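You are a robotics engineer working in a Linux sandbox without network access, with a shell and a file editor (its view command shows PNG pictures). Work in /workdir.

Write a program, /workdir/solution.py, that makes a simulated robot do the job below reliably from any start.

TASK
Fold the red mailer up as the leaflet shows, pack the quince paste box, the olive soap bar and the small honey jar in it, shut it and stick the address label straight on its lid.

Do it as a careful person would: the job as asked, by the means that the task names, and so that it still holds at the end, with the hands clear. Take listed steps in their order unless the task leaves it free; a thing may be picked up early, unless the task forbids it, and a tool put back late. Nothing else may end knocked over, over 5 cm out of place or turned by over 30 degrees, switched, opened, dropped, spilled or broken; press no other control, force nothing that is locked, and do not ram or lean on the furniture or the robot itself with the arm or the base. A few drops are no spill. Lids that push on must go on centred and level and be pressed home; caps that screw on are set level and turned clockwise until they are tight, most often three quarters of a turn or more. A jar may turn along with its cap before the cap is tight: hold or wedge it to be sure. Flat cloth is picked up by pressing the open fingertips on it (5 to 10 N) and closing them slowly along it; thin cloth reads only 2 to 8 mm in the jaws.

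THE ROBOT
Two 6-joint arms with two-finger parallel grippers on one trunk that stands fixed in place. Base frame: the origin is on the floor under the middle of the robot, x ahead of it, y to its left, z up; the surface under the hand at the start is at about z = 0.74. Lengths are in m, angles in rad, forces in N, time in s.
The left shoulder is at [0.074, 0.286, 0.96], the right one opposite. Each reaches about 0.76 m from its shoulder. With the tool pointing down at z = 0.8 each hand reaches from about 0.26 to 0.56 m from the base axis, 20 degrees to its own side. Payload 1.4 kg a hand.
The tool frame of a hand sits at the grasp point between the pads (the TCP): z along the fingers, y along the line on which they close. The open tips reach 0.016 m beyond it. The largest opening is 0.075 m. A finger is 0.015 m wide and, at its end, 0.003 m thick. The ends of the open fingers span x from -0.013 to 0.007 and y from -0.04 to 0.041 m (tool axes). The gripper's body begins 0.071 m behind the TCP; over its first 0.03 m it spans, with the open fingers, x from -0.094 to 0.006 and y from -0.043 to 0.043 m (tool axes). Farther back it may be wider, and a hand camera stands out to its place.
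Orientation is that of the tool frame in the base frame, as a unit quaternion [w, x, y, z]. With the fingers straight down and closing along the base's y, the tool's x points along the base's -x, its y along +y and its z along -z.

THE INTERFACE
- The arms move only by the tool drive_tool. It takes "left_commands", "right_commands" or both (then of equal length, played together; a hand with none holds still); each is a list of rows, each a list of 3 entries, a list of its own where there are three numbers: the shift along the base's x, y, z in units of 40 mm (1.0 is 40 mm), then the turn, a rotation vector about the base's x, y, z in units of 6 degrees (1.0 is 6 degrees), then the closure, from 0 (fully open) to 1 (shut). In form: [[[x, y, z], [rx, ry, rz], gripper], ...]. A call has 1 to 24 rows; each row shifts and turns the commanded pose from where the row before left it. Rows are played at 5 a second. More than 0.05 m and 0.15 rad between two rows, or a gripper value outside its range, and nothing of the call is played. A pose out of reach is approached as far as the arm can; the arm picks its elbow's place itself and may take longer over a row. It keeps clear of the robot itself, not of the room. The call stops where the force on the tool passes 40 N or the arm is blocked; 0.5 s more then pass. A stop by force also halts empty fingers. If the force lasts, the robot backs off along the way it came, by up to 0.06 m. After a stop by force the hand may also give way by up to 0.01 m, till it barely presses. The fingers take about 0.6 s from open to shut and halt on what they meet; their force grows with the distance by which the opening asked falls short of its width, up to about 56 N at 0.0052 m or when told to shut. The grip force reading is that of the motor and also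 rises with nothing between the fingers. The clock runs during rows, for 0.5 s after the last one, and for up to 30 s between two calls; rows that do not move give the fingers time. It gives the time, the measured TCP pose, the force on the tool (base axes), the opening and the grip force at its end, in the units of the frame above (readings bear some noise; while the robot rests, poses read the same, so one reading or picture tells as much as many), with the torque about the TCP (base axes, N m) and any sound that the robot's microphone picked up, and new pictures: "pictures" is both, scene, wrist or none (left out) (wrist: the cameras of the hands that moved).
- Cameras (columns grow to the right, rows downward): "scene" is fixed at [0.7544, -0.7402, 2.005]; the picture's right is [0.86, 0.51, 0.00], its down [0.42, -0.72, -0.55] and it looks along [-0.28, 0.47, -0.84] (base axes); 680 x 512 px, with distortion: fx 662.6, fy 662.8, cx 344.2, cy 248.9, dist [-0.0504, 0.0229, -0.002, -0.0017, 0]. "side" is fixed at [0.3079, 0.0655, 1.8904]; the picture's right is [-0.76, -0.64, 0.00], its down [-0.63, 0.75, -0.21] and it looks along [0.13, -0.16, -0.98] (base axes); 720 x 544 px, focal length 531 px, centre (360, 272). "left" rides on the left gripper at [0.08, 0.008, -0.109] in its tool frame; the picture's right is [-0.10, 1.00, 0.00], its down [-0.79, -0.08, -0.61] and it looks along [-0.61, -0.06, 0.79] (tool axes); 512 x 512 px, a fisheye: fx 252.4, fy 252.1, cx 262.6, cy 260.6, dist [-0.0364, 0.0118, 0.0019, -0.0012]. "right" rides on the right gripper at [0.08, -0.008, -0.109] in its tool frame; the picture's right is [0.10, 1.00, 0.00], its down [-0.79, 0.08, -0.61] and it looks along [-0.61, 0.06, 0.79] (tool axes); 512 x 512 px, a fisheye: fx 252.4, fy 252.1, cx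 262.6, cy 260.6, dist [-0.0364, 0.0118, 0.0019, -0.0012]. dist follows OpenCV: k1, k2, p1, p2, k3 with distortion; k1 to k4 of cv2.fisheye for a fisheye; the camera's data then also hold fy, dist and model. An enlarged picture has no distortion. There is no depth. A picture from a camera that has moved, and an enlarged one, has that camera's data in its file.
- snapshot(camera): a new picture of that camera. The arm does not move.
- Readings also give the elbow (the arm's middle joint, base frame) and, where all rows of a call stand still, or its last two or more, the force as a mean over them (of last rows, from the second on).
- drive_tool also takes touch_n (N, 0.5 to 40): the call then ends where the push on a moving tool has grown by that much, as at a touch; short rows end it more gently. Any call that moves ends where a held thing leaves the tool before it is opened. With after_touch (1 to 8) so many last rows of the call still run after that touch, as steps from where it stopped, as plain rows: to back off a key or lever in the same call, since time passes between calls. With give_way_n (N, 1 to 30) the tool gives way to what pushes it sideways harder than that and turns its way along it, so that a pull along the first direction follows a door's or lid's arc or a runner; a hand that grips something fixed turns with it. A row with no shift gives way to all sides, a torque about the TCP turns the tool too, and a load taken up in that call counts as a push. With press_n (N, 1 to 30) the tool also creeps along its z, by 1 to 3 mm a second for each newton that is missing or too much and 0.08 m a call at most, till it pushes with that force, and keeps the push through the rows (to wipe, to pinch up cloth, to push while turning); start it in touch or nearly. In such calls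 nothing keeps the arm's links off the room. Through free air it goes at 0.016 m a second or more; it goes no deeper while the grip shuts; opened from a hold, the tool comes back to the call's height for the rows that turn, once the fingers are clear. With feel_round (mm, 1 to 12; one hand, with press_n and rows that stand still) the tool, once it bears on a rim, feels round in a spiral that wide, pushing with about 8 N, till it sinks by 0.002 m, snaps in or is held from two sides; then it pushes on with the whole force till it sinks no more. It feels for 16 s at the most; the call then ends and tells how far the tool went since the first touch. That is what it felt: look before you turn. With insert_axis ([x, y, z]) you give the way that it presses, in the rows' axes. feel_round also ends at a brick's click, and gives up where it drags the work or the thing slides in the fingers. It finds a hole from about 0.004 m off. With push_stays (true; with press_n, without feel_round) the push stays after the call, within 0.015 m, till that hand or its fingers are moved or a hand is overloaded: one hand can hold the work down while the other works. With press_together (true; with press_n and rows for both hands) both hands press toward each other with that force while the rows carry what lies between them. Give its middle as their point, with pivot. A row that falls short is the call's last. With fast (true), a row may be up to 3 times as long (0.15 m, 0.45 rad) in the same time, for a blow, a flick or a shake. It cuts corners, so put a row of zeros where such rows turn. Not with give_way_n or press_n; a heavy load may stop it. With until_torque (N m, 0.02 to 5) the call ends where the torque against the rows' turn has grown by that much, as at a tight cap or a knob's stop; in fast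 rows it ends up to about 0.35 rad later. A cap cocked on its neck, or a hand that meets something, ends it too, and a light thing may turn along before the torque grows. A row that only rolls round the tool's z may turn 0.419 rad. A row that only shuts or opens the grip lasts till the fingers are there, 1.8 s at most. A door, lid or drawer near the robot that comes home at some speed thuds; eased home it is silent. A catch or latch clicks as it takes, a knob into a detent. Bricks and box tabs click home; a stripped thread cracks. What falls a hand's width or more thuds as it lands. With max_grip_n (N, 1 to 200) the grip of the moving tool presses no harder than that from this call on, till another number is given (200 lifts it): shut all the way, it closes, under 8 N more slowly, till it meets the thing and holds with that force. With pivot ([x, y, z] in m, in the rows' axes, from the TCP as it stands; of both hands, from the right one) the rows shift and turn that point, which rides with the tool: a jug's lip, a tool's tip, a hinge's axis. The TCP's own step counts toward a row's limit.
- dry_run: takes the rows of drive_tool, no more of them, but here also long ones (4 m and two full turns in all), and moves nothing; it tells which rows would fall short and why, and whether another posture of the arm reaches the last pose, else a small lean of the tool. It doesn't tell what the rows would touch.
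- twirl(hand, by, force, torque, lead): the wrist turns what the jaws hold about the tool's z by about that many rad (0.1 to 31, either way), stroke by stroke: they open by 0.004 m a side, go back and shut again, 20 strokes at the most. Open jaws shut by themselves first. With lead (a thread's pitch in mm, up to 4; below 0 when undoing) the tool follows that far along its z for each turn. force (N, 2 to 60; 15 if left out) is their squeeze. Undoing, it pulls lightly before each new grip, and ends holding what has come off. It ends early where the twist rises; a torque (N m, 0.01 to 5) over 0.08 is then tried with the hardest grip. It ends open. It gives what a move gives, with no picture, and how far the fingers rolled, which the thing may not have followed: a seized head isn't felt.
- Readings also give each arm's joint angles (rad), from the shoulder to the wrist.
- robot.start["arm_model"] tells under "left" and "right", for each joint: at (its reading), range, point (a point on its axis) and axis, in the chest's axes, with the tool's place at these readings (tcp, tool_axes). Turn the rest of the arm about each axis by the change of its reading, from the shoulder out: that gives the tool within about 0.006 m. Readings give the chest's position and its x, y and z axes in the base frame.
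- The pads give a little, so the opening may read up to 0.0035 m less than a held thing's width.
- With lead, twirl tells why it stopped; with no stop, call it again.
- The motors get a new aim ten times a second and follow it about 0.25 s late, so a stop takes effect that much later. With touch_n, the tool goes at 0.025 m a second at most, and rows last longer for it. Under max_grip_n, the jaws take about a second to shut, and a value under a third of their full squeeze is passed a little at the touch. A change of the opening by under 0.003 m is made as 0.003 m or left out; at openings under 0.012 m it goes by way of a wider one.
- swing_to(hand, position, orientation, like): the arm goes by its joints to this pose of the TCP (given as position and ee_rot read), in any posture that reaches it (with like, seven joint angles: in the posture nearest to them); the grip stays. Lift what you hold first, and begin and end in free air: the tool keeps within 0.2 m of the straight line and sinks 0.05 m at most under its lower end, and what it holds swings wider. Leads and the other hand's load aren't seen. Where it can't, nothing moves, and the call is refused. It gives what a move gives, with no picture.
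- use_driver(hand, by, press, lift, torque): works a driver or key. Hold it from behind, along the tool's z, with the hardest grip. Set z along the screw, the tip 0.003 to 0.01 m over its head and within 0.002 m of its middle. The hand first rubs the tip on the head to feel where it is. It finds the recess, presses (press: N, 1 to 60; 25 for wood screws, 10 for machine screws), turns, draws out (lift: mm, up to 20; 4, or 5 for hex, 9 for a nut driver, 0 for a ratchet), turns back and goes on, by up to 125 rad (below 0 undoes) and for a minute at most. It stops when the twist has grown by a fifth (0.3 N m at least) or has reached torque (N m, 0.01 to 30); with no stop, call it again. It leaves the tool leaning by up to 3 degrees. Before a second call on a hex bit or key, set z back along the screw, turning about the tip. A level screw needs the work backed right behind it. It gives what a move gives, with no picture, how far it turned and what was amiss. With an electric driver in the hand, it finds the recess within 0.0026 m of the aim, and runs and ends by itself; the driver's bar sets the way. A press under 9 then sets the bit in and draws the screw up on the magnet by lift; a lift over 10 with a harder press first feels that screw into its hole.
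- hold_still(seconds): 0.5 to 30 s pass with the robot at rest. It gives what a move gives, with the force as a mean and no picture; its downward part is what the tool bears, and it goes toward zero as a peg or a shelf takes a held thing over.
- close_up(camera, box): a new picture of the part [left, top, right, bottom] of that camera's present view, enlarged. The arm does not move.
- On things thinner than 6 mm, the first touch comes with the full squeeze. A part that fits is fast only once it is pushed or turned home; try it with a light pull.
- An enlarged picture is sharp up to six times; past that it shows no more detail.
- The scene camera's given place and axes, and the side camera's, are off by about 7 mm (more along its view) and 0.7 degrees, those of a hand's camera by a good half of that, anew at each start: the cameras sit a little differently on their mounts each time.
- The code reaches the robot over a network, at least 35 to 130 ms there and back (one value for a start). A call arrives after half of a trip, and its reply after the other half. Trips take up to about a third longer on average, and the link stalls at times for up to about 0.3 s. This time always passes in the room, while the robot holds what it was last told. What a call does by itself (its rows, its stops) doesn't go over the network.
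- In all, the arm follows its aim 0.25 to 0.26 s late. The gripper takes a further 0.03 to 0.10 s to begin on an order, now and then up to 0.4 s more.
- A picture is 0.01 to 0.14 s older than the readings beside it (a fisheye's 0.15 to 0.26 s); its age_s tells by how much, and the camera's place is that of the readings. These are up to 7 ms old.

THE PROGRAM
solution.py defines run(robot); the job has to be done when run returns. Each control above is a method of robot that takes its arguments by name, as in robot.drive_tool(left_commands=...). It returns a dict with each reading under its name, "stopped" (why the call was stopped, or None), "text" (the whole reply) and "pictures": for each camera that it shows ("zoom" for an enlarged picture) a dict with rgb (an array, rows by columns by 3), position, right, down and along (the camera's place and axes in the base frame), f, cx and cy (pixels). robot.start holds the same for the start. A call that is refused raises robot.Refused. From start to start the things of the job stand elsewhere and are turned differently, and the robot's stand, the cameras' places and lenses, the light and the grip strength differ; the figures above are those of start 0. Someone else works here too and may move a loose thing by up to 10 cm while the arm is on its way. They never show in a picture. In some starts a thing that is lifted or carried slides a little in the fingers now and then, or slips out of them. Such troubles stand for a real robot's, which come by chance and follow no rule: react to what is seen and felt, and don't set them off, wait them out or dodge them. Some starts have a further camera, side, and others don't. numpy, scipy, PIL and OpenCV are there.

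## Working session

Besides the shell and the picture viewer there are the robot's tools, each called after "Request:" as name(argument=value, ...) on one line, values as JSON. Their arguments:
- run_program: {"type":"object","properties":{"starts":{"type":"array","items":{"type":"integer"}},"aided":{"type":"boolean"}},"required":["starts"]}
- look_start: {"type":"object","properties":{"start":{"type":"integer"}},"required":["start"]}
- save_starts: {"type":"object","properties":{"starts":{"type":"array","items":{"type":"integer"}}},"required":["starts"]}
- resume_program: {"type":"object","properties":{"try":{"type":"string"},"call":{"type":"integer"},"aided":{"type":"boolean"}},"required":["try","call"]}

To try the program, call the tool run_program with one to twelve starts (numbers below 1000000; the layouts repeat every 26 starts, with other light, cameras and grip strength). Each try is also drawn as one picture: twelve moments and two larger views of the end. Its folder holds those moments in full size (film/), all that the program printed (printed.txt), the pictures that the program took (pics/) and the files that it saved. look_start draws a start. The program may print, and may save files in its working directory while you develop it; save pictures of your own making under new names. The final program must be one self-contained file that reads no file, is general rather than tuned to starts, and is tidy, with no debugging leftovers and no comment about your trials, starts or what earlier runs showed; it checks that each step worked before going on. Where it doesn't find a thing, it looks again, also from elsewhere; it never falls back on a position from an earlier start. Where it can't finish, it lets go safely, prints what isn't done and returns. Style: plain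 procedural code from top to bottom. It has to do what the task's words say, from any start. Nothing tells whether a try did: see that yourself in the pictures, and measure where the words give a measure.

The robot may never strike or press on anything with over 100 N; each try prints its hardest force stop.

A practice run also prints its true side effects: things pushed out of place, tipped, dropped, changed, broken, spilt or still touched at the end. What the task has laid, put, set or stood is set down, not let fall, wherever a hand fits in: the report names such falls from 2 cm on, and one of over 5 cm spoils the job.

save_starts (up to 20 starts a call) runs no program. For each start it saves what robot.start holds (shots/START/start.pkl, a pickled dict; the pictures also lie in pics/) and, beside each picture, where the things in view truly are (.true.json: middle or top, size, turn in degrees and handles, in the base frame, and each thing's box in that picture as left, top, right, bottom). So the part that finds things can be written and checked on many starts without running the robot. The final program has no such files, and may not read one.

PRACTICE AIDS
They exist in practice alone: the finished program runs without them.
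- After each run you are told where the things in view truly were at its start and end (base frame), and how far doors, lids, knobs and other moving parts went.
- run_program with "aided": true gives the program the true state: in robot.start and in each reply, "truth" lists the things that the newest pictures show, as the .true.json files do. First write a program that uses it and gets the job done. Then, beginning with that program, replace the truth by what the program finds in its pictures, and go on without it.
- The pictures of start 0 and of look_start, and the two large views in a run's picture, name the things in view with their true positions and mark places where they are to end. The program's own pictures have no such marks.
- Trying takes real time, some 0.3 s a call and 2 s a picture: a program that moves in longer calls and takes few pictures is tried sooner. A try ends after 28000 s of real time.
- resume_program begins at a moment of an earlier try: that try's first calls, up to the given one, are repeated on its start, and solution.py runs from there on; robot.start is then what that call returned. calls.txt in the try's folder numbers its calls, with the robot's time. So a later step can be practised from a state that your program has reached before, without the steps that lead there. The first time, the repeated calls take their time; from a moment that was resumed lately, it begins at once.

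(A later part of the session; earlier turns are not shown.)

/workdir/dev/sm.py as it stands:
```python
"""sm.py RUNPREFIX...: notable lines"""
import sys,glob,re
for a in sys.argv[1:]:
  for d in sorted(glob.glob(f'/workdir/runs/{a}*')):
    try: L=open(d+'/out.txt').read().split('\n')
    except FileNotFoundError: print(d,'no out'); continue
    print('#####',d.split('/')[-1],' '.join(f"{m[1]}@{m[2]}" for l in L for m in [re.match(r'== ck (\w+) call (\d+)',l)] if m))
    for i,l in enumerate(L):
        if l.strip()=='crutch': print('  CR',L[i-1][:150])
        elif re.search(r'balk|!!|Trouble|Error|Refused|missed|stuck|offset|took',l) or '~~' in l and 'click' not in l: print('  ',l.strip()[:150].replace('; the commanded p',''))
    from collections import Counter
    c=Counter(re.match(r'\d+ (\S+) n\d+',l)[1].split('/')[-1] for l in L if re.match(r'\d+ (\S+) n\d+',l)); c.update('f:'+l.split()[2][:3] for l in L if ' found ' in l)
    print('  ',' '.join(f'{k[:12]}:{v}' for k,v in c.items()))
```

```bash
cd /workdir; ls; wc -l src/*; python3 dev/sm.py 109 | grep -v 'left the tool\|offset\|took' | head -150
```

```text
build.py
dev
geo.py
ov.py
pics
runs
shots
solution.py
src
start0
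   419 src/a_core.py
   378 src/b_vision.py
   141 src/c_flat.py
   246 src/d_goods.py
   535 src/e_fold.py
   208 src/f_shut.py
   176 src/g_label.py
    97 src/h_run.py
  2200 total
##### 109_start27 cal@65 z@258
   !! call 113 set_down:1105 row 3 (right hand): the arm was blockedose is n
   balk 115 set_down:1105 the arm was held up
   !! call 154 set_down:1105 row 4 (right hand): the arm was blockedose is n
   balk 156 set_down:1105 the arm was held up
   !! call 193 set_down:1105 row 3 (right hand): the arm was blockedose is n
   balk 195 set_down:1105 the arm was held up
   !! call 234 set_down:1105 row 3 (right hand): the arm was blockedose is n
   balk 236 set_down:1105 the arm was held up
   carry_out:2169>clear_the_table:2116>persist:1289 Trouble('the small honey jar stays in the way')
   clear_the_ta:4 f:qui:1 f:oli:1 f:sma:5 f:add:1
##### 109_start29 cal@68 clear@131 walls@364 ears@490 sides@654 packed@783 shut@885 label@1012 z@1012
   !! call 197 turn_blank:1333 row 19 (left hand): the arm was blocked (hand on something outsi
   balk 199 turn_blank:1333 the arm was held up
   edge missed
   edge missed
   balk 925 lay_label:2060 the label is not in the fingers
   1012 stuck [-1.2 -4.2  0.4] label [442.  25. 804.] y-85.0 t2 z[0.802, 0.806] n1012 [444 24 -86] B=9
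   clear_the_ta:1 move_blank:6 raise_walls:1 bend_front:2 bend_tuck:2 raise_back_w:1 raise_front_:1 carry:3 bend_inner_w:2 hold_base:5 look_at_ears:4 fold_side:2 pack:3 hold_rim:3 crease_wing:2 crease_tuck:1 enter_wings:1 shut_lid:1 shove:1 stick_label:1 press_label:1 f:qui:2 f:oli:3 f:sma:4 f:add:4
##### 109_start31 cal@66 clear@144 walls@309 ears@432 sides@593 packed@696 shut@796 label@889 z@889
   edge missed
   889 stuck [ 5.   4.  -0.2] label [444.  13. 805.] y-89.0 t2 z[0.803, 0.806] n889 [439 18 -89] F=8
   clear_the_ta:1 move_blank:5 bend_front:1 bend_tuck:1 raise_back_w:1 raise_front_:1 carry:3 bend_inner_w:2 hold_base:5 look_at_ears:4 fold_side:2 pack:3 hold_rim:3 crease_wing:2 crease_tuck:1 enter_wings:1 shut_lid:1 shove:1 press_label:1 f:qui:3 f:oli:3 f:sma:2 f:add:3
##### 109_start32 cal@64 clear@142 walls@309 ears@432 sides@597 packed@708 shut@809 label@902 z@902
   !! call 215 lift_edge:1378 row 10 (right hand): the force on the tool passed its limit at 4 [[0.1, -0.3, -0.7], [0.4, -0.6, 0.5]]
   balk 217 lift_edge:1378 the arm was held up
   edge missed
   902 stuck [3.  1.  0.4] label [435.  16. 804.] y-90.0 t2 z[0.802, 0.806] n902 [432 18 -90] F=8
   clear_the_ta:1 move_blank:4 raise_walls:1 bend_tuck:2 raise_back_w:1 raise_front_:1 carry:3 bend_inner_w:2 hold_base:5 look_at_ears:4 fold_side:2 pack:3 hold_rim:3 crease_wing:2 crease_tuck:1 enter_wings:1 shut_lid:1 shove:1 press_label:1 f:qui:3 f:oli:4 f:sma:2 f:add:3
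##### 109_start33 cal@66 clear@145 walls@351 ears@469 sides@627 packed@730 shut@832 label@930 z@930
   edge missed
   edge missed
   !! call 528 work:1670 left hand out of reach, approached as far as the arm can: row 1 (row 1: the arm can't take that pose from this posture; short by
   balk 529 work:1670 the arm was held up
   930 stuck [-0.5 -5.2  0. ] label [426.  10. 804.] y-57.0 t2 z[0.803, 0.806] n930 [427 14 -58] F=8
   clear_the_ta:1 move_blank:6 bend_front:2 bend_tuck:2 raise_back_w:1 raise_front_:1 carry:3 bend_inner_w:2 hold_base:5 look_at_ears:4 fold_side:2 pack:3 hold_rim:3 crease_wing:2 crease_tuck:1 enter_wings:1 shut_lid:1 shove:1 press_label:1 f:qui:3 f:oli:3 f:sma:2 f:add:3
##### 109_start34 cal@64 clear@143 walls@363 ears@496 sides@665 packed@794 shut@893 label@978 z@978
   edge missed
   978 stuck [ 2.  -1.  -0.4] label [445.  12. 805.] y-60.0 t2 z[0.803, 0.806] n978 [442 16 -60] F=8
   clear_the_ta:1 move_blank:8 bend_front:1 bend_tuck:1 raise_back_w:1 raise_front_:1 carry:3 bend_inner_w:2 hold_base:5 look_at_ears:4 fold_side:2 pack:3 hold_rim:3 crease_wing:2 crease_tuck:1 enter_wings:1 shut_lid:1 shove:1 press_label:1 f:qui:3 f:oli:3 f:sma:4 f:add:3
##### 109_start46 cal@64 clear@121 walls@263 ears@381 sides@563 packed@666 shut@766 label@857 z@857
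   edge missed
   edge missed
   857 stuck [2.2 3.2 0. ] label [433.  22. 805.] y-91.0 t2 z[0.803, 0.806] n857 [426 24 -91] B=9
   clear_the_ta:1 move_blank:3 bend_front:1 bend_tuck:2 raise_back_w:1 raise_front_:1 carry:4 bend_inner_w:2 hold_base:5 look_at_ears:4 fold_side:2 pack:3 hold_rim:3 crease_wing:2 crease_tuck:1 enter_wings:1 shut_lid:1 shove:1 press_label:1 f:qui:2 f:oli:2 f:sma:3 f:add:3
##### 109_start47 cal@61 clear@141 walls@316 ears@432 sides@614 packed@720 shut@820 label@916 z@916
   !! call 599 carry:1506 left hand out of reach, approached as far as the arm can: row 1 (row 1: the arm can't take that pose from this posture; short b
   balk 600 carry:1506 the arm was held up
   916 stuck [-1.5  1.2  0.4] label [444.  21. 804.] y-53.0 t2 z[0.802, 0.806] n916 [440 21 -54] F=8
   clear_the_ta:1 move_blank:5 bend_front:1 bend_tuck:1 raise_back_w:1 raise_front_:1 carry:2 bend_inner_w:2 hold_base:5 look_at_ears:4 fold_side:2 lock_sides:1 pack:3 hold_rim:3 crease_wing:2 crease_tuck:1 enter_wings:1 shut_lid:1 shove:1 press_label:1 f:qui:3 f:oli:3 f:sma:2 f:add:3
##### 109_start48 cal@63 clear@120 walls@288 ears@407 sides@570 packed@705 shut@806 z@1040
   edge missed
   edge missed
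   edge missed
   balk 845 lay_label:2060 the label is not in the fingers
   balk 884 lay_label:2060 the label is not in the fingers
   balk 920 lay_label:2060 the label is not in the fingers
   balk 956 lay_label:2060 the label is not in the fingers
   balk 991 lay_label:2060 the label is not in the fingers
   balk 1026 lay_label:2060 the label is not in the fingers
   carry_out:2169>stick_label:2160>persist:1289 Trouble('the label is not on the lid')
   clear_the_ta:1 move_blank:3 bend_front:1 bend_tuck:3 raise_back_w:1 raise_front_:1 carry:3 bend_inner_w:2 hold_base:5 look_at_ears:4 fold_side:2 pack:3 hold_rim:3 crease_wing:2 crease_tuck:1 enter_wings:1 shut_lid:1 shove:1 stick_label:6 f:qui:2 f:oli:5 f:sma:3 f:add:8
##### 109_start49 cal@64 clear@143 walls@259 ears@376 sides@560 packed@666 shut@765 label@866 z@866
   edge missed
   edge missed
   866 stuck [ 0.5  3.5 -1.4] label [443.  16. 804.] y-90.0 t2 z[0.802, 0.806] n866 [437 17 -89] F=8
   clear_the_ta:1 move_blank:2 bend_front:1 bend_tuck:1 raise_back_w:1 raise_front_:1 carry:4 bend_inner_w:2 hold_base:5 look_at_ears:4 fold_side:2 pack:3 hold_rim:3 crease_wing:2 crease_tuck:1 enter_wings:1 shut_lid:1 shove:1 press_label:1 f:qui:3 f:oli:3 f:sma:2 f:add:3
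##### 109_start50 cal@66 clear@183 walls@338 ears@466 sides@645 packed@750 shut@850 label@941 z@941
   edge missed
   edge missed
   !! call 258 lift_edge:1378 row 11 (right hand): the force on the tool passed its limit at 4 [[0.3, -0.9, -0.4], [1.1, 1.4, 2.2]]
   balk 260 lift_edge:1378 the arm was held up
   941 stuck [-1.2  0.   0.1] label [433.  19. 805.] y-89.0 t2 z[0.803, 0.806] n941 [431 18 -89] F=8
   clear_the_ta:1 move_blank:2 bend_front:2 raise_walls:1 bend_tuck:1 raise_back_w:1 raise_front_:1 carry:4 bend_inner_w:2 hold_base:5 look_at_ears:4 fold_side:2 pack:3 hold_rim:3 crease_wing:2 crease_tuck:1 enter_wings:1 shut_lid:1 shove:1 press_label:1 f:qui:4 f:oli:3 f:sma:3 f:add:3
##### 109_start51 cal@63 clear@142 walls@291 ears@418 sides@612 packed@714 shut@816 label@900 z@900
   edge missed
   900 stuck [-0.5 -2.5  1.6] label [429.   8. 804.] y-56.0 t2 z[0.803, 0.806] n900 [429 11 -58] F=9
   clear_the_ta:1 move_blank:4 bend_front:1 bend_tuck:1 raise_back_w:1 raise_front_:1 carry:3 bend_inner_w:2 hold_base:5 look_at_ears:4 fold_side:2 pack:3 hold_rim:3 crease_wing:2 crease_tuck:1 enter_wings:1 shut_lid:1 shove:1 press_label:1 f:qui:3 f:oli:3 f:sma:2 f:add:3
```

```bash
cd /workdir; cat src/a_core.py
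```

```text
"""Folds the red mailer, packs the three goods in it, shuts it and sticks the address label on its lid.

The arms are first calibrated on the flat blank. Each step is then checked by fitting a model of the mailer's panels
to the hand cameras' pictures, and is repeated if it has not worked. S holds what is known of the arms and the work.
"""
import re
from itertools import product

import cv2
import numpy as np
from scipy.ndimage import map_coordinates
from scipy.optimize import least_squares
from scipy.spatial.transform import Rotation

HANDS = ('left', 'right')
OTHER = dict(left='right', right='left')
OUT = dict(left=-1, right=1)
TABLE = 0.74
MM = 1e-3
X, Y, Z = np.eye(3)
S = {}


class Trouble(Exception):
    """The job cannot go on."""


class Balked(Exception):
    """A step did not go as planned and has to be begun again."""


# ---------------------------------------------------------------- geometry

def vec(*parts):
    return np.array(parts, float)


def unit(v):
    return np.asarray(v, float) / np.linalg.norm(v)


def cross(a, b):
    return np.stack([a[..., 1] * b[..., 2] - a[..., 2] * b[..., 1],
                     a[..., 2] * b[..., 0] - a[..., 0] * b[..., 2],
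                     a[..., 0] * b[..., 1] - a[..., 1] * b[..., 0]], -1)


def turn(v):
    """Rotation matrix of a rotation vector."""
    return cv2.Rodrigues(np.asarray(v, float))[0]


def turn_of(R):
    return Rotation.from_matrix(R).as_rotvec()


def about(axis, degrees):
    return turn(np.asarray(axis, float) * np.radians(degrees))


def nearest_rotation(M):
    u, _, vt = np.linalg.svd(M)
    return u @ vt


def wrap(degrees, period=360.0):
    return (degrees + period / 2) % period - period / 2


def heading(degrees):
    return vec(np.cos(np.radians(degrees)), np.sin(np.radians(degrees)))


def bearing(v):
    return np.degrees(np.arctan2(v[1], v[0]))


def tool_axes(along, closing):
    """Tool orientation with the fingers along one direction, closing along another."""
    z = unit(along)
    y = unit(closing - z * (z @ closing))
    return np.column_stack([cross(y, z), y, z])


def down(yaw=0.0, lean=0.0, roll=0.0):
    """Fingers down, the back of the hand toward yaw; lean swings the tips that way, roll to its left."""
    return about(Z, yaw) @ about(X, roll) @ about(Y, -lean) @ np.diag([-1.0, 1.0, -1.0])


# ---------------------------------------------------------------- arm model

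JOINTS = [0, 1, 3, 4, 5, 6]
STIFFNESS = vec(80, 80, 80, 10, 10, 10)
BACKLASH = vec(2.1, 1.4, 0.8, 1.6, 2.1, 4.1) * 1e-3
SAG = vec(0, 3.5, 0, 9.0, 9.0, 0) * 1e-3
# A joint trails its order by its friction and is off it by a bias; both grow with the torque of the hand's weight.
FRICTION = np.array([(5.5, 2, 9, 15.5, 12.5, 14.5), (0, 5.8, 3, 0, 12, 0)]) * 1e-3
BIAS = np.array([(1, 5.5, -4.3, 1.5, 0.5, 0), (0, -2.2, 0, 0, -9, 0)]) * 1e-3
# An arm's errors are its joints' offsets, its foot's turn and shift, and its camera's shift and turn.
USUAL_ERRORS = np.r_[np.zeros(6), 0, -0.02, 0, 0, 0, -0.003, np.zeros(6)]
ERROR_SPREAD = np.repeat([0.008, 0.04, 0.009, 0.006, 0.004, 0.005], 3)


def new_arm(start, hand):
    model, chest = start['arm_model'][hand], np.array(start['chest position'])
    axes = np.array(model['axis'])[JOINTS]
    low, high = np.array(model['range'])[JOINTS].T
    arm = dict(hand=hand, at=np.array(model['at'])[JOINTS], low=low, high=high,
               points=np.array(model['point'])[JOINTS] + chest,
               axes=axes / np.linalg.norm(axes, axis=1)[:, None],
               tcp=np.array(model['tcp']) + chest, R=nearest_rotation(np.array(model['tool_axes']).T),
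               errors=USUAL_ERRORS, way=np.zeros(6), trim=np.zeros(6), grip=0.0, push=np.zeros(3), twist=np.zeros(3))
    arm['aim'] = np.array(start[hand + '_joint angles'])[JOINTS]
    arm['sent'] = arm['aim'].copy()
    arm['goal'] = true_chain(arm, arm['aim'])[:2]
    return arm


def chain(arm, q):
    """Tool pose, joint points and joint axes of the ideal arm."""
    R, t = np.eye(3), np.zeros(3)
    points, axes = np.empty((6, 3)), np.empty((6, 3))
    for i in range(6):
        points[i], axes[i] = R @ arm['points'][i] + t, R @ arm['axes'][i]
        R = R @ turn(arm['axes'][i] * (q[i] - arm['at'][i]))
        t = points[i] - R @ arm['points'][i]
    return R @ arm['tcp'] + t, R @ arm['R'], points, axes


def weight_torques(p, R, points, axes):
    return (axes * cross(p + R @ vec(-0.044, 0, -0.1) - points, -9.0 * Z)).sum(1)


def true_chain(arm, q, way=None, errors=None):
    """The same for the real arm, with its joint offsets, backlash, sag and mounting error."""
    errors = arm['errors'] if errors is None else errors
    way = arm['way'] if way is None else way
    p, R, points, axes = chain(arm, q + errors[:6] - BACKLASH * way + SAG * weight_torques(*chain(arm, q)))
    B, foot = turn(errors[6:9]), arm['points'][0]
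    shift = foot + errors[9:12] - B @ foot
    return B @ p + shift, B @ R, points @ B.T + shift, axes @ B.T


def solve_joints(arm, p, R, seed=None):
    """Joint readings at which the real tool has this pose, and by how far it is missed."""
    q = (arm['aim'] if seed is None else seed).copy()
    for _ in range(30):
        at, axes_now, points, axes = true_chain(arm, q)
        miss = np.r_[p - at, 0.1 * turn_of(R @ axes_now.T)]
        if np.linalg.norm(miss) < 1e-4:
            break
        J = np.vstack([cross(axes, at - points).T, 0.1 * axes.T])
        free = np.ones(6, bool)
        for _ in range(2):
            step = free * (J.T @ np.linalg.solve((J * free) @ J.T + 2e-5 * np.eye(6), miss))
            free &= ~(((q <= arm['low'] + 0.0301) & (step < 0)) | ((q >= arm['high'] - 0.0301) & (step > 0)))
        moved = np.clip(q + step * min(1.0, 0.4 / (np.abs(step).max() + 1e-9)), arm['low'] + 0.03, arm['high'] - 0.03)
        if np.abs(moved - q).max() < 1e-4:
            break
        q = moved
    return q, np.linalg.norm(miss)


def joints(hand):
    return np.array(S['reading'][hand + '_joint angles'])[JOINTS]


def pose(hand):
    """Where the tool really is."""
    return true_chain(S[hand], joints(hand))[:2]


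def aimed(hand):
    """Where the tool was last told to be."""
    return S[hand]['goal']


def width(hand):
    return S['reading'][hand + '_gripper_width']


# ---------------------------------------------------------------- moving

TIP = vec(-0.002, 0, 0.014)
EYE = vec(0.08, 0, -0.109)
TRUNK = 0.211, 0.934


def order(arm, goal, push, twist):
    """Motor order that brings the tool to a pose against the joints' friction and adds a push and twist there."""
    q = solve_joints(arm, *goal)[0]
    way = np.clip(arm['way'] + (q - arm['aim']) / 0.004, -1, 1)
    arm['trim'] = arm['trim'] * np.exp(-np.abs(q - arm['aim']) / 0.1 - np.abs(way - arm['way']))
    q = q + BACKLASH * (way - arm['way'])
    arm.update(aim=q, way=way, goal=goal, push=push, twist=twist)
    p, R, points, axes = true_chain(arm, q)
    load = weight_torques(p, R, points, axes)
    lag = way * (FRICTION[0] + FRICTION[1] * np.abs(load)) + BIAS[0] + BIAS[1] * load
    wanted = q + lag + arm['trim'] + (cross(axes, p - points) @ push + axes @ twist) / STIFFNESS
    return np.clip(wanted, arm['low'] + 0.002, arm['high'] - 0.002)


def take_note(reply):
    S['reading'] = reply
    S['clicks'] += sum(line.count('click') for line in reply['text'].split('\n') if line.startswith('heard'))


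def send(orders, grips, carrying=False, **options):
    """Plays joint orders of one or both arms as rows of drive_tool."""
    aims, rows = {hand: [] for hand in orders}, {hand: [] for hand in orders}
    for i in range(len(next(iter(orders.values())))):
        parts = 1
        for hand in orders:
            p0, R0 = chain(S[hand], S[hand]['sent'])[:2]
            p1, R1 = chain(S[hand], orders[hand][i])[:2]
            size = max(np.linalg.norm(p1 - p0) / 0.046, np.linalg.norm(turn_of(R1 @ R0.T)) / 0.14,
                       np.abs(orders[hand][i] - S[hand]['sent'])[:3].max() / 0.18)
            parts = max(parts, int(np.ceil(size)))
        for hand in orders:
            p0, R0 = chain(S[hand], S[hand]['sent'])[:2]
            for q in np.linspace(S[hand]['sent'], orders[hand][i], parts + 1)[1:]:
                p1, R1 = chain(S[hand], q)[:2]
                aims[hand].append(q)
                rows[hand].append([((p1 - p0) / 0.04).tolist(), (np.degrees(turn_of(R1 @ R0.T)) / 6).tolist(),
                                   float(np.clip(grips[hand][i], 0, 1))])
                p0, R0 = p1, R1
            S[hand]['sent'], S[hand]['grip'] = orders[hand][i], grips[hand][i]
    count = len(next(iter(rows.values())))
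    for i in range(0, count, 24):
        extra = {key: value for key, value in options.items() if key != 'pictures' or i + 24 >= count}
        take_note(S['robot'].drive_tool(**{hand + '_commands': rows[hand][i:i + 24] for hand in rows}, **extra))
        stop = S['reading']['stopped'] or ''
        short = [hand for hand in orders if hand + ' hand out of reach' in S['reading']['text']]
        if 'left the tool' in stop and not carrying:
            row = re.search(r'row (\d+)', stop)
            done = min(i + (int(row[1]) if row else 24), count - 1)
            orders = {hand: aims[hand][done:] if hand in aims else [S[hand]['sent']] * (count - done) for hand in HANDS}
            grips = {hand: [r[2] for r in rows[hand][done:]] if hand in rows else [S[hand]['grip']] * (count - done)
                     for hand in HANDS}
            for hand in HANDS:
                take_up_pose(hand)
            return send(orders, grips, **options)
        if stop or short:
            for hand in HANDS if stop else short:
                take_up_pose(hand)
                S[hand].update(aim=joints(hand), goal=pose(hand), way=np.zeros(6), trim=np.zeros(6), push=0 * Z, twist=0 * Z)
            raise Balked('the arm was held up')


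def take_up_pose(hand):
    """After a stop or a row that fell short: makes the measured pose the commanded one, so that this is known again."""
    now, S[hand]['sent'] = S['reading'], joints(hand)
    try:
        take_note(S['robot'].swing_to(hand=hand, position=now[hand + '_position'], orientation=now[hand + '_ee_rot'],
                                      like=now[hand + '_joint angles']))
    except S['robot'].Refused:
        pass


def way_point(p=None, R=None, grip=None, push=None, at=TIP, twist=None):
    """Brings the point at (tool axes) to p and pushes with it; what is left out stays as it is."""
    return dict(p=p, R=R, grip=grip, push=push, at=at, twist=twist)


def off_the_body(p, R, at):
    """The attitude R, tilted about the point p as far as it takes to keep the hand's camera off the robot's trunk."""
    for _ in range(2):
        camera = R @ (EYE - at)
        if p[2] + camera[2] < TRUNK[1] and camera[2] > 0.04:
            R = turn(Y * max(0, TRUNK[0] - p[0] - camera[0]) / camera[2]) @ R
    return R


def follow(paths, speed=0.12, rest=1, late=False, **options):
    """Moves one or both tools in step through their way points, in straight lines."""
    orders, grips = {hand: [] for hand in paths}, {hand: [] for hand in paths}
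    for i in range(max(len(path) for path in paths.values())):
        legs, count = {}, 1
        for hand, path in paths.items():
            if i >= len(path):
                continue
            arm, at = S[hand], path[i]['at']
            p, R = arm['goal']
            a = dict(p=p + R @ at, R=R, grip=(grips[hand] or [arm['grip']])[-1], push=arm['push'], twist=arm['twist'])
            b = {**a, **{key: value for key, value in path[i].items() if value is not None}}
            if path[i]['push'] is not None and path[i]['twist'] is None:
                b['twist'] = cross(b['R'] @ at, b['push'])
            legs[hand] = a, b, turn_of(b['R'] @ R.T)
            size = max(np.linalg.norm(b['p'] - a['p']), 0.25 * np.linalg.norm(legs[hand][2]))
            count = max(count, int(np.ceil(max(size / (0.2 * speed), np.linalg.norm(b['push'] - a['push']) / 6) - 0.01)))
        for t in np.arange(1, count + 1) / count:
            for hand in paths:
                if hand not in legs:
                    orders[hand].append((orders[hand] or [S[hand]['sent']])[-1])
                    grips[hand].append((grips[hand] or [S[hand]['grip']])[-1])
                    continue
                a, b, spin = legs[hand]
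                now = {key: a[key] + t * (b[key] - a[key]) for key in ('p', 'grip', 'push', 'twist')}
                R = off_the_body(now['p'], turn(t * spin) @ a['R'], b['at'])
                orders[hand].append(order(S[hand], (now['p'] - R @ b['at'], R), now['push'], now['twist']))
                grips[hand].append(now['grip'])
    for hand in paths:
        orders[hand] += orders[hand][-1:] * rest
        grips[hand] += grips[hand][-1:] * rest
        if late:
            grips[hand] = [S[hand]['grip']] + grips[hand][:-2] + grips[hand][-1:]
    return send(orders, grips, **options)


def move(hand, p=None, R=None, grip=None, push=None, at=TIP, **options):
    return follow({hand: [way_point(p, R, grip, push, at)]}, **options)


def settle(*hands, within=0.001, tries=3):
    """Takes out what friction has left of the error, in free air."""
    for _ in range(tries):
        orders = {}
        for hand in hands:
            arm = S[hand]
            if np.linalg.norm(pose(hand)[0] - aimed(hand)[0]) < within:
                continue
            error = arm['aim'] - joints(hand)
            back = (np.abs(error) > 0.0025) & (error * arm['way'] < 0)
            arm['trim'] = np.where(back, 0.0, arm['trim'] + error * (error * arm['way'] >= 0))
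            arm['way'] = np.where(back, np.sign(error), arm['way'])
            arm['trim'] -= back * 0.002 * arm['way']
            arm['aim'] = solve_joints(arm, *arm['goal'])[0]
            orders[hand] = [order(arm, arm['goal'], arm['push'], arm['twist'])] * 2
        if not orders:
            return
        send(orders, {hand: [S[hand]['grip']] * 2 for hand in orders})


def come_to_rest(hand):
    """Waits till the arm has stopped swinging."""
    for _ in range(8):
        before = joints(hand)
        take_note(S['robot'].hold_still(seconds=0.5))
        if np.abs(joints(hand) - before).max() < 0.0035:
            return


def tip(hand, at=TIP):
    p, R = pose(hand)
    return p + R @ at


def closure(opening):
    return 1 - opening / 75.0


def corner(lean):
    """The lowest point of the fingertips when the hand leans by so much."""
    return vec(np.interp(lean, [-4, 4], [-0.009, 0.006]), 0, 0.014)


def azimuth(hand, p):
    return bearing(p - S[hand]['points'][0])


def distance(hand, p):
    return np.linalg.norm((p - S[hand]['points'][0])[:2])


def reach(hand, p, R, at=TIP, slack=0.001):
    """Joint readings for this pose, or None."""
    seed = vec(np.radians(azimuth(hand, p)) * S[hand]['axes'][0][2], 0.5, 1.4, 1.2, 1.57, 0)
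    q, miss = solve_joints(S[hand], p - R @ at, R, seed)
    return q if miss < slack else None


def margin(hand, p, R, at=TIP):
    """Degrees that the tightest joint has left in this pose; below 0 where the arm cannot or may not go there."""
    q = reach(hand, p, R, at)
    camera = p + R @ (EYE - at)
    if q is None or (camera[0] < TRUNK[0] and camera[2] < TRUNK[1]):
        return -1.0
    return np.degrees(np.minimum(q - S[hand]['low'], S[hand]['high'] - q).min())


def balls(hand, q):
    """Hand and forearm as spheres: centres and radii."""
    p, R, points, _ = true_chain(S[hand], q)
    on_tool = np.array([(-44, 0, -90), (-25, 0, -40), (-2, 0, 6), (80, 0, -115), (-64, 65, -45), (-64, -65, -45)]) * MM
    centres = np.vstack([p + on_tool @ R.T, points[3:], np.linspace(points[3], points[2], 6)[1:]])
    return centres, vec(30, 18, 5, 28, 10, 10, 62, 47, 50, 30, 30, 30, 30, 45) * MM


def clearance(hand, q, other=None):
    """Gap between the two arms."""
    a, radii_a = balls(hand, q)
    b, radii_b = balls(OTHER[hand], S[OTHER[hand]]['aim'] if other is None else other)
    return (np.linalg.norm(a[:, None] - b, axis=2) - radii_a[:, None] - radii_b).min()


def route(hand, point):
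    """Way points to a way point, with the wrist turning the way that its joints allow."""
    arm, at = S[hand], point['at']
    q = reach(hand, point['p'], point['R'], at, 0.02)
    if q is None:
        raise Balked('a pose is out of reach')
    p, R = aimed(hand)
    p = p + R @ at
    count = int(np.abs(q - arm['aim']).max() / 0.4) + 1
    return [way_point(p + t * (point['p'] - p), true_chain(arm, arm['aim'] + t * (q - arm['aim']))[1] if t < 1 else point['R'],
                      point['grip'], 0 * Z, at) for t in np.arange(1, count + 1) / count]


def go_to(points, rest=0, **options):
    """Moves one or both hands through free air."""
    follow({hand: route(hand, point) for hand, point in points.items()}, speed=0.22, rest=rest, **options)


def travel(hand, p, R, grip=None, at=TIP, **options):
    go_to({hand: way_point(p, R, grip, at=at)}, **options)


def stow(*hands):
    go_to({hand: way_point(vec(0.33, -0.3 * OUT[hand], 0.92), down(0)) for hand in hands})
```

```bash
cd /workdir; cat src/d_goods.py src/h_run.py
```

```text
# ---------------------------------------------------------------- room on the table

# The room that each thing takes up about its place (mm): the label's is its own and its feeder's.
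BLOCKS = {QUINCE: [((-35, -23, 0), (35, 23, 18))], SOAP: [((-33, -21, 0), (33, 21, 18))], JAR: [((-22, -22, 0), (22, 22, 38))],
          LABEL: [((-43, -30, 70), (0, 30, 78)), ((-19, -60, 0), (99, 60, 78))]}
# For each stage: where the mailer lies, the farthest it may move left, a disc (y, radius) and an oblong that must be clear.
ROOMS = dict(flat=((0.4, 0.0), 0.09, (0.055, 0.285), ((-0.03, -0.255), (0.125, 0.365))),
             ears=((0.465, 0.04), 0.12, (0, 0.25), ((-0.05, -0.275), (0.09, 0.295))),
             wall=((0.465, 0.04), 0.2, (0, 0), ((-0.05, -0.37), (0.09, 0))),
             shut=((0.415, 0.02), 0.06, (0, 0.2), ((-0.12, -0.23), (0.06, 0.25))))


def room_gap(stage, where, points):
    """How far points lie outside the room that a stage of the work needs."""
    (ahead, radius), (low, high) = ROOMS[stage][2:]
    local = points[:, :2] - where
    return min((np.linalg.norm(local - (0, ahead), axis=1) - radius).min(), np.maximum(low - local, local - high).max(1).min())


def plan_stages():
    """Chooses for each stage where the mailer is to lie, clear of the label's feeder."""
    x, y, yaw = S['things'][LABEL]
    outline = np.vstack([along_outline(oblong(*(high - low)[:2]) + (low + high) / 2, 15)[0] for low, high in np.array(BLOCKS[LABEL])])
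    outline = outline * MM @ about(Z, yaw).T + vec(x, y, 0)
    S['stages'] = {}
    for stage, (where, limit, *_) in ROOMS.items():
        where = vec(*where)
        while room_gap(stage, where, outline) < 0.02 and where[1] < limit:
            where[1] += 0.005
        S['stages'][stage] = where


def in_the_way(name, place, grown=0.0):
    return any(room_gap(stage, where, footprint(name, place, grown)) < 0.005 for stage, where in S['stages'].items())


def gap_to_others(name, points):
    """How near points come to the other things on the table."""
    gaps = [1.0]
    for other, (x, y, yaw) in S['things'].items():
        local = (points - vec(x, y, TABLE)) @ about(Z, yaw) / MM
        for low, high in BLOCKS[other] if other != name else ():
            gaps.append(np.linalg.norm(np.maximum(np.maximum(low - local, local - high), 0), axis=1).min() * MM)
    return min(gaps)


def hand_points(point):
    """Points on the fingers, the body and the camera of a hand at a way point."""
    half, levels = 37.5 * (1 - point['grip']), vec(-71, -55, -40, 14)
    fingers = [(x, side * (half + np.interp(z, levels, (22, 20, 15, 3))), z) for z in range(-70, 15, 12)
               for x in np.linspace(np.interp(z, levels, (-100, -97, -60, -9)), 6, 4) for side in (-1, 1)]
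    body = [(x, y, -71) for x in (-94, -44, 6) for y in (-60, 0, 60)]
    camera = [(x, y, z) for x in (62, 100) for y in (-22, 22) for z in (-100, -140)]
    return point['p'] + (np.array(fingers + body + camera) * MM - point['at']) @ point['R'].T


def ease(hand, name, *points):
    """The room (degrees or mm) that way points leave to the arm's joints and to things but this one; below 0: too little."""
    room = min(12, min(gap_to_others(name, hand_points(point)) for point in points) / MM - 7)
    for point in points:
        if room >= 0:
            room = min(room, margin(hand, point['p'], point['R'], point['at']) - 3)
    return room


# ---------------------------------------------------------------- finding and handling the goods

GOODS = {QUINCE: dict(slot=(-43, 4, 90), lean=32, opening=75, squeeze=8, reads=44),
         SOAP: dict(slot=(26, -19, 0), lean=10, opening=75, squeeze=8, reads=42),
         JAR: dict(slot=(37, 29, 90), lean=40, opening=62, squeeze=14, reads=36)}
SURVEYS = (0.44, 0.33), (0.33, 0.38), (0.58, 0.3), (0.42, 0.05)


def top_of(name, place):
    return vec(place[0], place[1], TABLE + THINGS[name]['levels'][-1] * MM)


def look_at(hand, target, far):
    """A picture of a point, from about so far."""
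    points = [gaze(target, down(azimuth(hand, target) + yaw, lean), far + more)
              for more in (0, 0.06, 0.12) for lean in (15, 0, 30, 45, -15, -30) for yaw in (0, -40, 40)]
    for point in points:
        if ease(hand, None, point) > 1:
            go_to({hand: point}, rest=2)
            return photograph(hand)
    return photograph(hand)


def find(name):
    """Looks for a thing where it was last seen, then all over its side of the table, and measures it from near by."""
    hand = THINGS[name]['hand']
    for survey in (None,) + SURVEYS * 2:
        place = S['things'].get(name)
        if survey:
            near = vec(survey[0], -survey[1] * OUT[hand], TABLE)
            view = look_at(hand, near, 0.42)
            place = seek(view, name, near, 0.3)
            S['edges'].setdefault(hand, table_edge(view, OUT[hand]))
        for _ in range(2):
            if place is not None:
                before, place = place, seek(look_at(hand, top_of(name, place), 0.21), name, place, 0.12)
                if place is not None and np.linalg.norm((place - before)[:2]) < 0.03:
                    S['things'][name] = place
                    return place
    raise Trouble(f'the {name} is not found')


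def grasp_point(name, place, lean, height=0.0, opening=None):
    """The hand at a thing, or so many mm over it, with its back toward the place's bearing."""
    level = max(4, THINGS[name]['levels'][-1] - 24) + height
    p = vec(*(place[:2] - 0.003 * heading(place[2])), TABLE + level * MM)
    return way_point(p, down(place[2], lean), closure(GOODS[name]['opening'] if opening is None else opening), 0 * Z, corner(lean))


def grasp_ease(name, place, lean):
    return ease(THINGS[name]['hand'], name, grasp_point(name, place, lean), grasp_point(name, place, lean, 60))


def choose_grasp(name, place, leans):
    """The hand's bearing and lean for picking a thing up, or None."""
    if name == JAR:
        yaws = [(azimuth('right', top_of(name, place)) + skew, abs(skew) / 30) for skew in range(-105, 106, 15)]
    else:
        yaws = [(place[2] + end + skew, abs(skew) / 2) for end in (0, 180) for skew in (0, -10, 10, -20, 20)]
    options = [(grasp_ease(name, vec(*place[:2], yaw), lean), cost + lean / 30, yaw, lean) for yaw, cost in yaws for lean in leans]
    options = [(room - cost, yaw, lean) for room, cost, yaw, lean in options if room >= 0]
    return max(options)[1:] if options else None


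def holds(name):
    return abs(width(THINGS[name]['hand']) / MM - GOODS[name]['reads'] - 1.5) < 7


def pick_up(name, leans):
    """Lifts a thing a little. Returns the hand's lean, or None if no grasp with such a lean reaches it."""
    hand = THINGS[name]['hand']
    for _ in range(5):
        place = find(name)
        grasp = choose_grasp(name, place, leans)
        if grasp is None:
            return None
        yaw, lean = grasp
        go_to({hand: grasp_point(name, vec(*place[:2], yaw), lean, 60)}, rest=2)
        seen = seek(photograph(hand), name, place, 0.03)
        if seen is None or np.linalg.norm((seen - place)[:2]) > 0.012 or abs(wrap(seen[2] - place[2], 180)) > 8:
            continue
        at = lambda height, opening=None: grasp_point(name, vec(*seen[:2], yaw), lean, height, opening)
        follow({hand: [at(THINGS[name]['levels'][-1] * 0.4 + 20)]}, rest=0)
        settle(hand)
        follow({hand: [at(0)]}, speed=0.06)
        follow({hand: [at(0, 0)]}, rest=4, max_grip_n=GOODS[name]['squeeze'])
        if holds(name):
            follow({hand: [at(25, 0)]}, speed=0.08)
            if holds(name):
                S.update(carried=name, taken=(vec(*seen[:2], yaw), lean))
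                return lean
        follow({hand: [way_point(grip=at(0)['grip']), at(70)]}, max_grip_n=200)
    raise Trouble(f'the {name} cannot be picked up')


def set_down(name, place, lean, floor=0.0):
    """Lowers the held thing from close over a place, lets it go and lifts the hand off it."""
    hand = THINGS[name]['hand']
    at = lambda height, opening=0: grasp_point(name, place, lean, floor + height, opening)
    settle(hand)
    follow({hand: [at(0), {**at(0), 'push': -1.5 * Z}]}, speed=0.04, rest=2, carrying=True)
    opening = THINGS[name]['size'][1] + 11
    follow({hand: [at(0, opening)]}, rest=2, max_grip_n=200)
    S['carried'] = None
    follow({hand: [at(45, opening)]}, rest=0)


def put_back():
    """Sets the carried thing down where it was taken, if it is still in the fingers."""
    name, (place, lean) = S['carried'], S['taken']
    hand = THINGS[name]['hand']
    if holds(name):
        follow({hand: [way_point(vec(*tip(hand)[:2], TABLE + 0.12), push=0 * Z)]}, rest=0, carrying=True)
        follow({hand: route(hand, grasp_point(name, place, lean, 105, 0)) + [grasp_point(name, place, lean, 20, 0)]}, carrying=True)
        set_down(name, place, lean)
        S['things'][name] = place
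    S['carried'] = None


def choose_parking(name, lean):
    """A free place for the held thing, out of the way, and if there is one, where the grasp for packing reaches it."""
    hand, now = THINGS[name]['hand'], S['things'][name]
    nearest = min([0.375] + [place[0] for other, place in S['things'].items() if other != LABEL])
    places = [vec(x, -y * OUT[hand], yaw * OUT[hand]) for x in np.arange(nearest, 0.63, 0.025)
              for y in np.arange(0.3, max(0.49, S['edges'][hand] - 0.05), 0.02) for yaw in (0, -30, -60, 30)]
    places.sort(key=lambda place: np.linalg.norm((place - now)[:2]) + abs(place[2]) / 600)
    both = lean, GOODS[name]['lean']
    for least, gap, leans in (6, 0.035, both), (0, 0.035, both), (0, 0.015, both), (0, 0.015, [lean]):
        for place in places:
            if not in_the_way(name, place, 8) and gap_to_others(name, footprint(name, place)) > gap and \
                    all(grasp_ease(name, place, each) >= least for each in leans):
                return place
    raise Trouble(f'there is no free place for the {name}')


def outward(hand, p, least=0.0):
    """The hand's attitude for touching a point, leaning out as far as the reach needs, and its lowest point then."""
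    lean = np.clip((distance(hand, p) - 0.39) / 0.0042, least, 45)
    return down(azimuth(hand, p), lean), corner(lean)


def touch_down(p, press, at=TIP):
    """Way points that land a point of the hand softly and then press with it."""
    return [way_point(p + lift * Z, at=at) for lift in (0.02, 0.011, 0.005, 0)] + \
           [way_point(push=-share * press * Z, at=at) for share in ((0.2, 0.5, 1) if press > 5 else (1,))]


def press_on(hand, p, R, press, at=TIP, height=0.06):
    """Brings the shut fingers down on a point and keeps pressing."""
    travel(hand, p + height * Z, R, 1, at)
    move(hand, p + 0.02 * Z, at=at)
    settle(hand, within=0.002)
    follow({hand: touch_down(p, press, at)[1:]})


def slide(hand, p, shift):
    """Presses on a flat thing at a point and draws it along; the fingers slip, so they go farther."""
    end = p + 1.4 * shift
    R, at = outward(hand, max(p, end, key=lambda point: distance(hand, point)))
    press_on(hand, p, R, 4, at)
    follow({hand: [way_point(push=2.2 * unit(shift) - 4 * Z, at=at), way_point(end, at=at)]}, speed=0.08)
    follow({hand: [way_point(tip(hand, at), push=0 * Z, at=at), way_point(tip(hand, at) + 0.06 * Z, at=at)]}, rest=0)


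def park(name):
    """Moves a thing out of the way, to where it is easy to take."""
    hand = THINGS[name]['hand']
    lean = pick_up(name, (0, 15, 30, 45))
    start = top_of(name, S['things'][name])
    if lean is None:
        return slide(hand, start, 0.06 * unit(vec(0.4, -0.36 * OUT[hand], start[2]) - start))
    place = choose_parking(name, lean)
    between = np.linspace(vec(*start[:2], TABLE + 0.06), vec(*place[:2], TABLE + 0.06), 20)
    height = 25 if gap_to_others(name, between) > 0.1 or hand == 'left' else 100
    follow({hand: [way_point(tip(hand) + (height - 25) * MM * Z)]}, rest=0, carrying=True)
    follow({hand: route(hand, grasp_point(name, place, lean, height, 0)) + [grasp_point(name, place, lean, 20, 0)]}, rest=0,
           carrying=True)
    set_down(name, place, lean)
    S['things'][name] = place


# ---------------------------------------------------------------- the job

def clear_the_table():
    if not S['rounds']:
        calibrate(9)
    for name in THINGS:
        find(name)
        stand_by(THINGS[name]['hand'])
    plan_stages()
    for name in GOODS:
        persist(f'the {name} stays in the way', lambda: not in_the_way(name, S['things'][name]), park, name)
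        stow(THINGS[name]['hand'])
    observe()


def raise_walls():
    ready = lambda: angle('back') > 20 or blank_ready(2) and angle('front') >= 10 and angle('tuck') > 8
    persist('the blank does not come to lie ready', ready, prepare_blank, creases=('front', 'tuck'), tries=30)
    persist('the back wall does not stand', lambda: angle('back') > 80, raise_back_wall, creases=('back', 'lid'))
    persist('the front wall does not stand', lambda: angle('front') > 80, raise_front_wall, creases=('front',))


def turn_in_ears():
    persist('the mailer does not turn round', lambda: lies_at('ears'), carry, 'ears')
    for hand in HANDS:
        persist(f'the {hand} flap does not come off the table', lambda: angle(hand + ' inner') > 7, bend_inner_wall, hand,
                creases=(hand + ' inner',))
    for hand in 'right', 'left':
        persist(f'the {hand} ears do not stay in', lambda: ears_in(hand), fold_ears, hand, creases=ears(hand))


def lock_sides():
    for hand, stage in ('left', 'wall'), ('right', 'shut'):
        persist(f'the {hand} wall does not lock', lambda: locked(hand), fold_side, hand,
                creases=(hand + ' outer', hand + ' top', hand + ' inner'), tries=5)
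        persist('the box does not come to its place', lambda: lies_at(stage), carry, stage)


def pack_goods():
    S['stages'] = dict(shut=S['stages']['shut'])
    for name in GOODS:
        persist(f'the {name} is not in the box', lambda: name in S['packed'], pack, name, tries=10)


def shut_box():
    persist('the box does not come to its place', lambda: gape() < 70 or lies_at('shut'), carry, 'shut')
    for hand in HANDS:
        persist(f'the {hand} wing does not stay bent', lambda: angle(hand + ' wing') > 55, crease_wing, hand, creases=(hand + ' wing',))
    persist('the tuck flap does not stay bent', lambda: angle('tuck') > 45, crease_tuck, creases=('tuck', 'lid'))
    persist('the wings do not go in', lambda: gape() < 62, enter_wings, creases=('lid', 'left wing', 'right wing'))
    persist('the lid does not shut', lambda: gape() < 5, shut_lid, creases=('tuck', 'lid'))


def stick_label():
    persist('the label is not on the lid', lambda: S['stuck'] is not None, put_label_on, tries=7)
    if abs(S['stuck'][2]) > 8:
        raise Trouble('the label is not straight')


def carry_out(stage):
    """Does a stage of the job; held up between two steps, it takes the hands away and goes on."""
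    for _ in range(3):
        try:
            return stage()
        except Balked:
            back_off()
    raise Trouble('the arms are held up again and again')


def give_up():
    """Leaves nothing in the hands, and the hands clear of the work."""
    try:
        if S['carried'] == LABEL:
            point = S['taken'][0]
            go_to({'right': {**point, 'p': point['p'] + 0.08 * Z}})
            follow({'right': [point, way_point(grip=closure(20))]}, speed=0.05, rest=3)
            S['carried'] = None
        back_off()
    except (Trouble, Balked, S['robot'].Refused):
        print('The hands could not be taken away.')


def run(robot):
    begin(robot)
    to_do = {clear_the_table: 'making room', raise_walls: 'the front and back walls', turn_in_ears: 'the ears',
             lock_sides: 'the side walls', pack_goods: 'packing', shut_box: 'shutting the lid', stick_label: 'the label'}
    try:
        for stage in list(to_do):
            carry_out(stage)
            del to_do[stage]
    except (Trouble, robot.Refused) as trouble:
        give_up()
        print(f'Stopped, as {trouble}. Not done: {", ".join(to_do.values())}.')
        return
    print('The mailer is folded, packed, shut and labelled.')
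```

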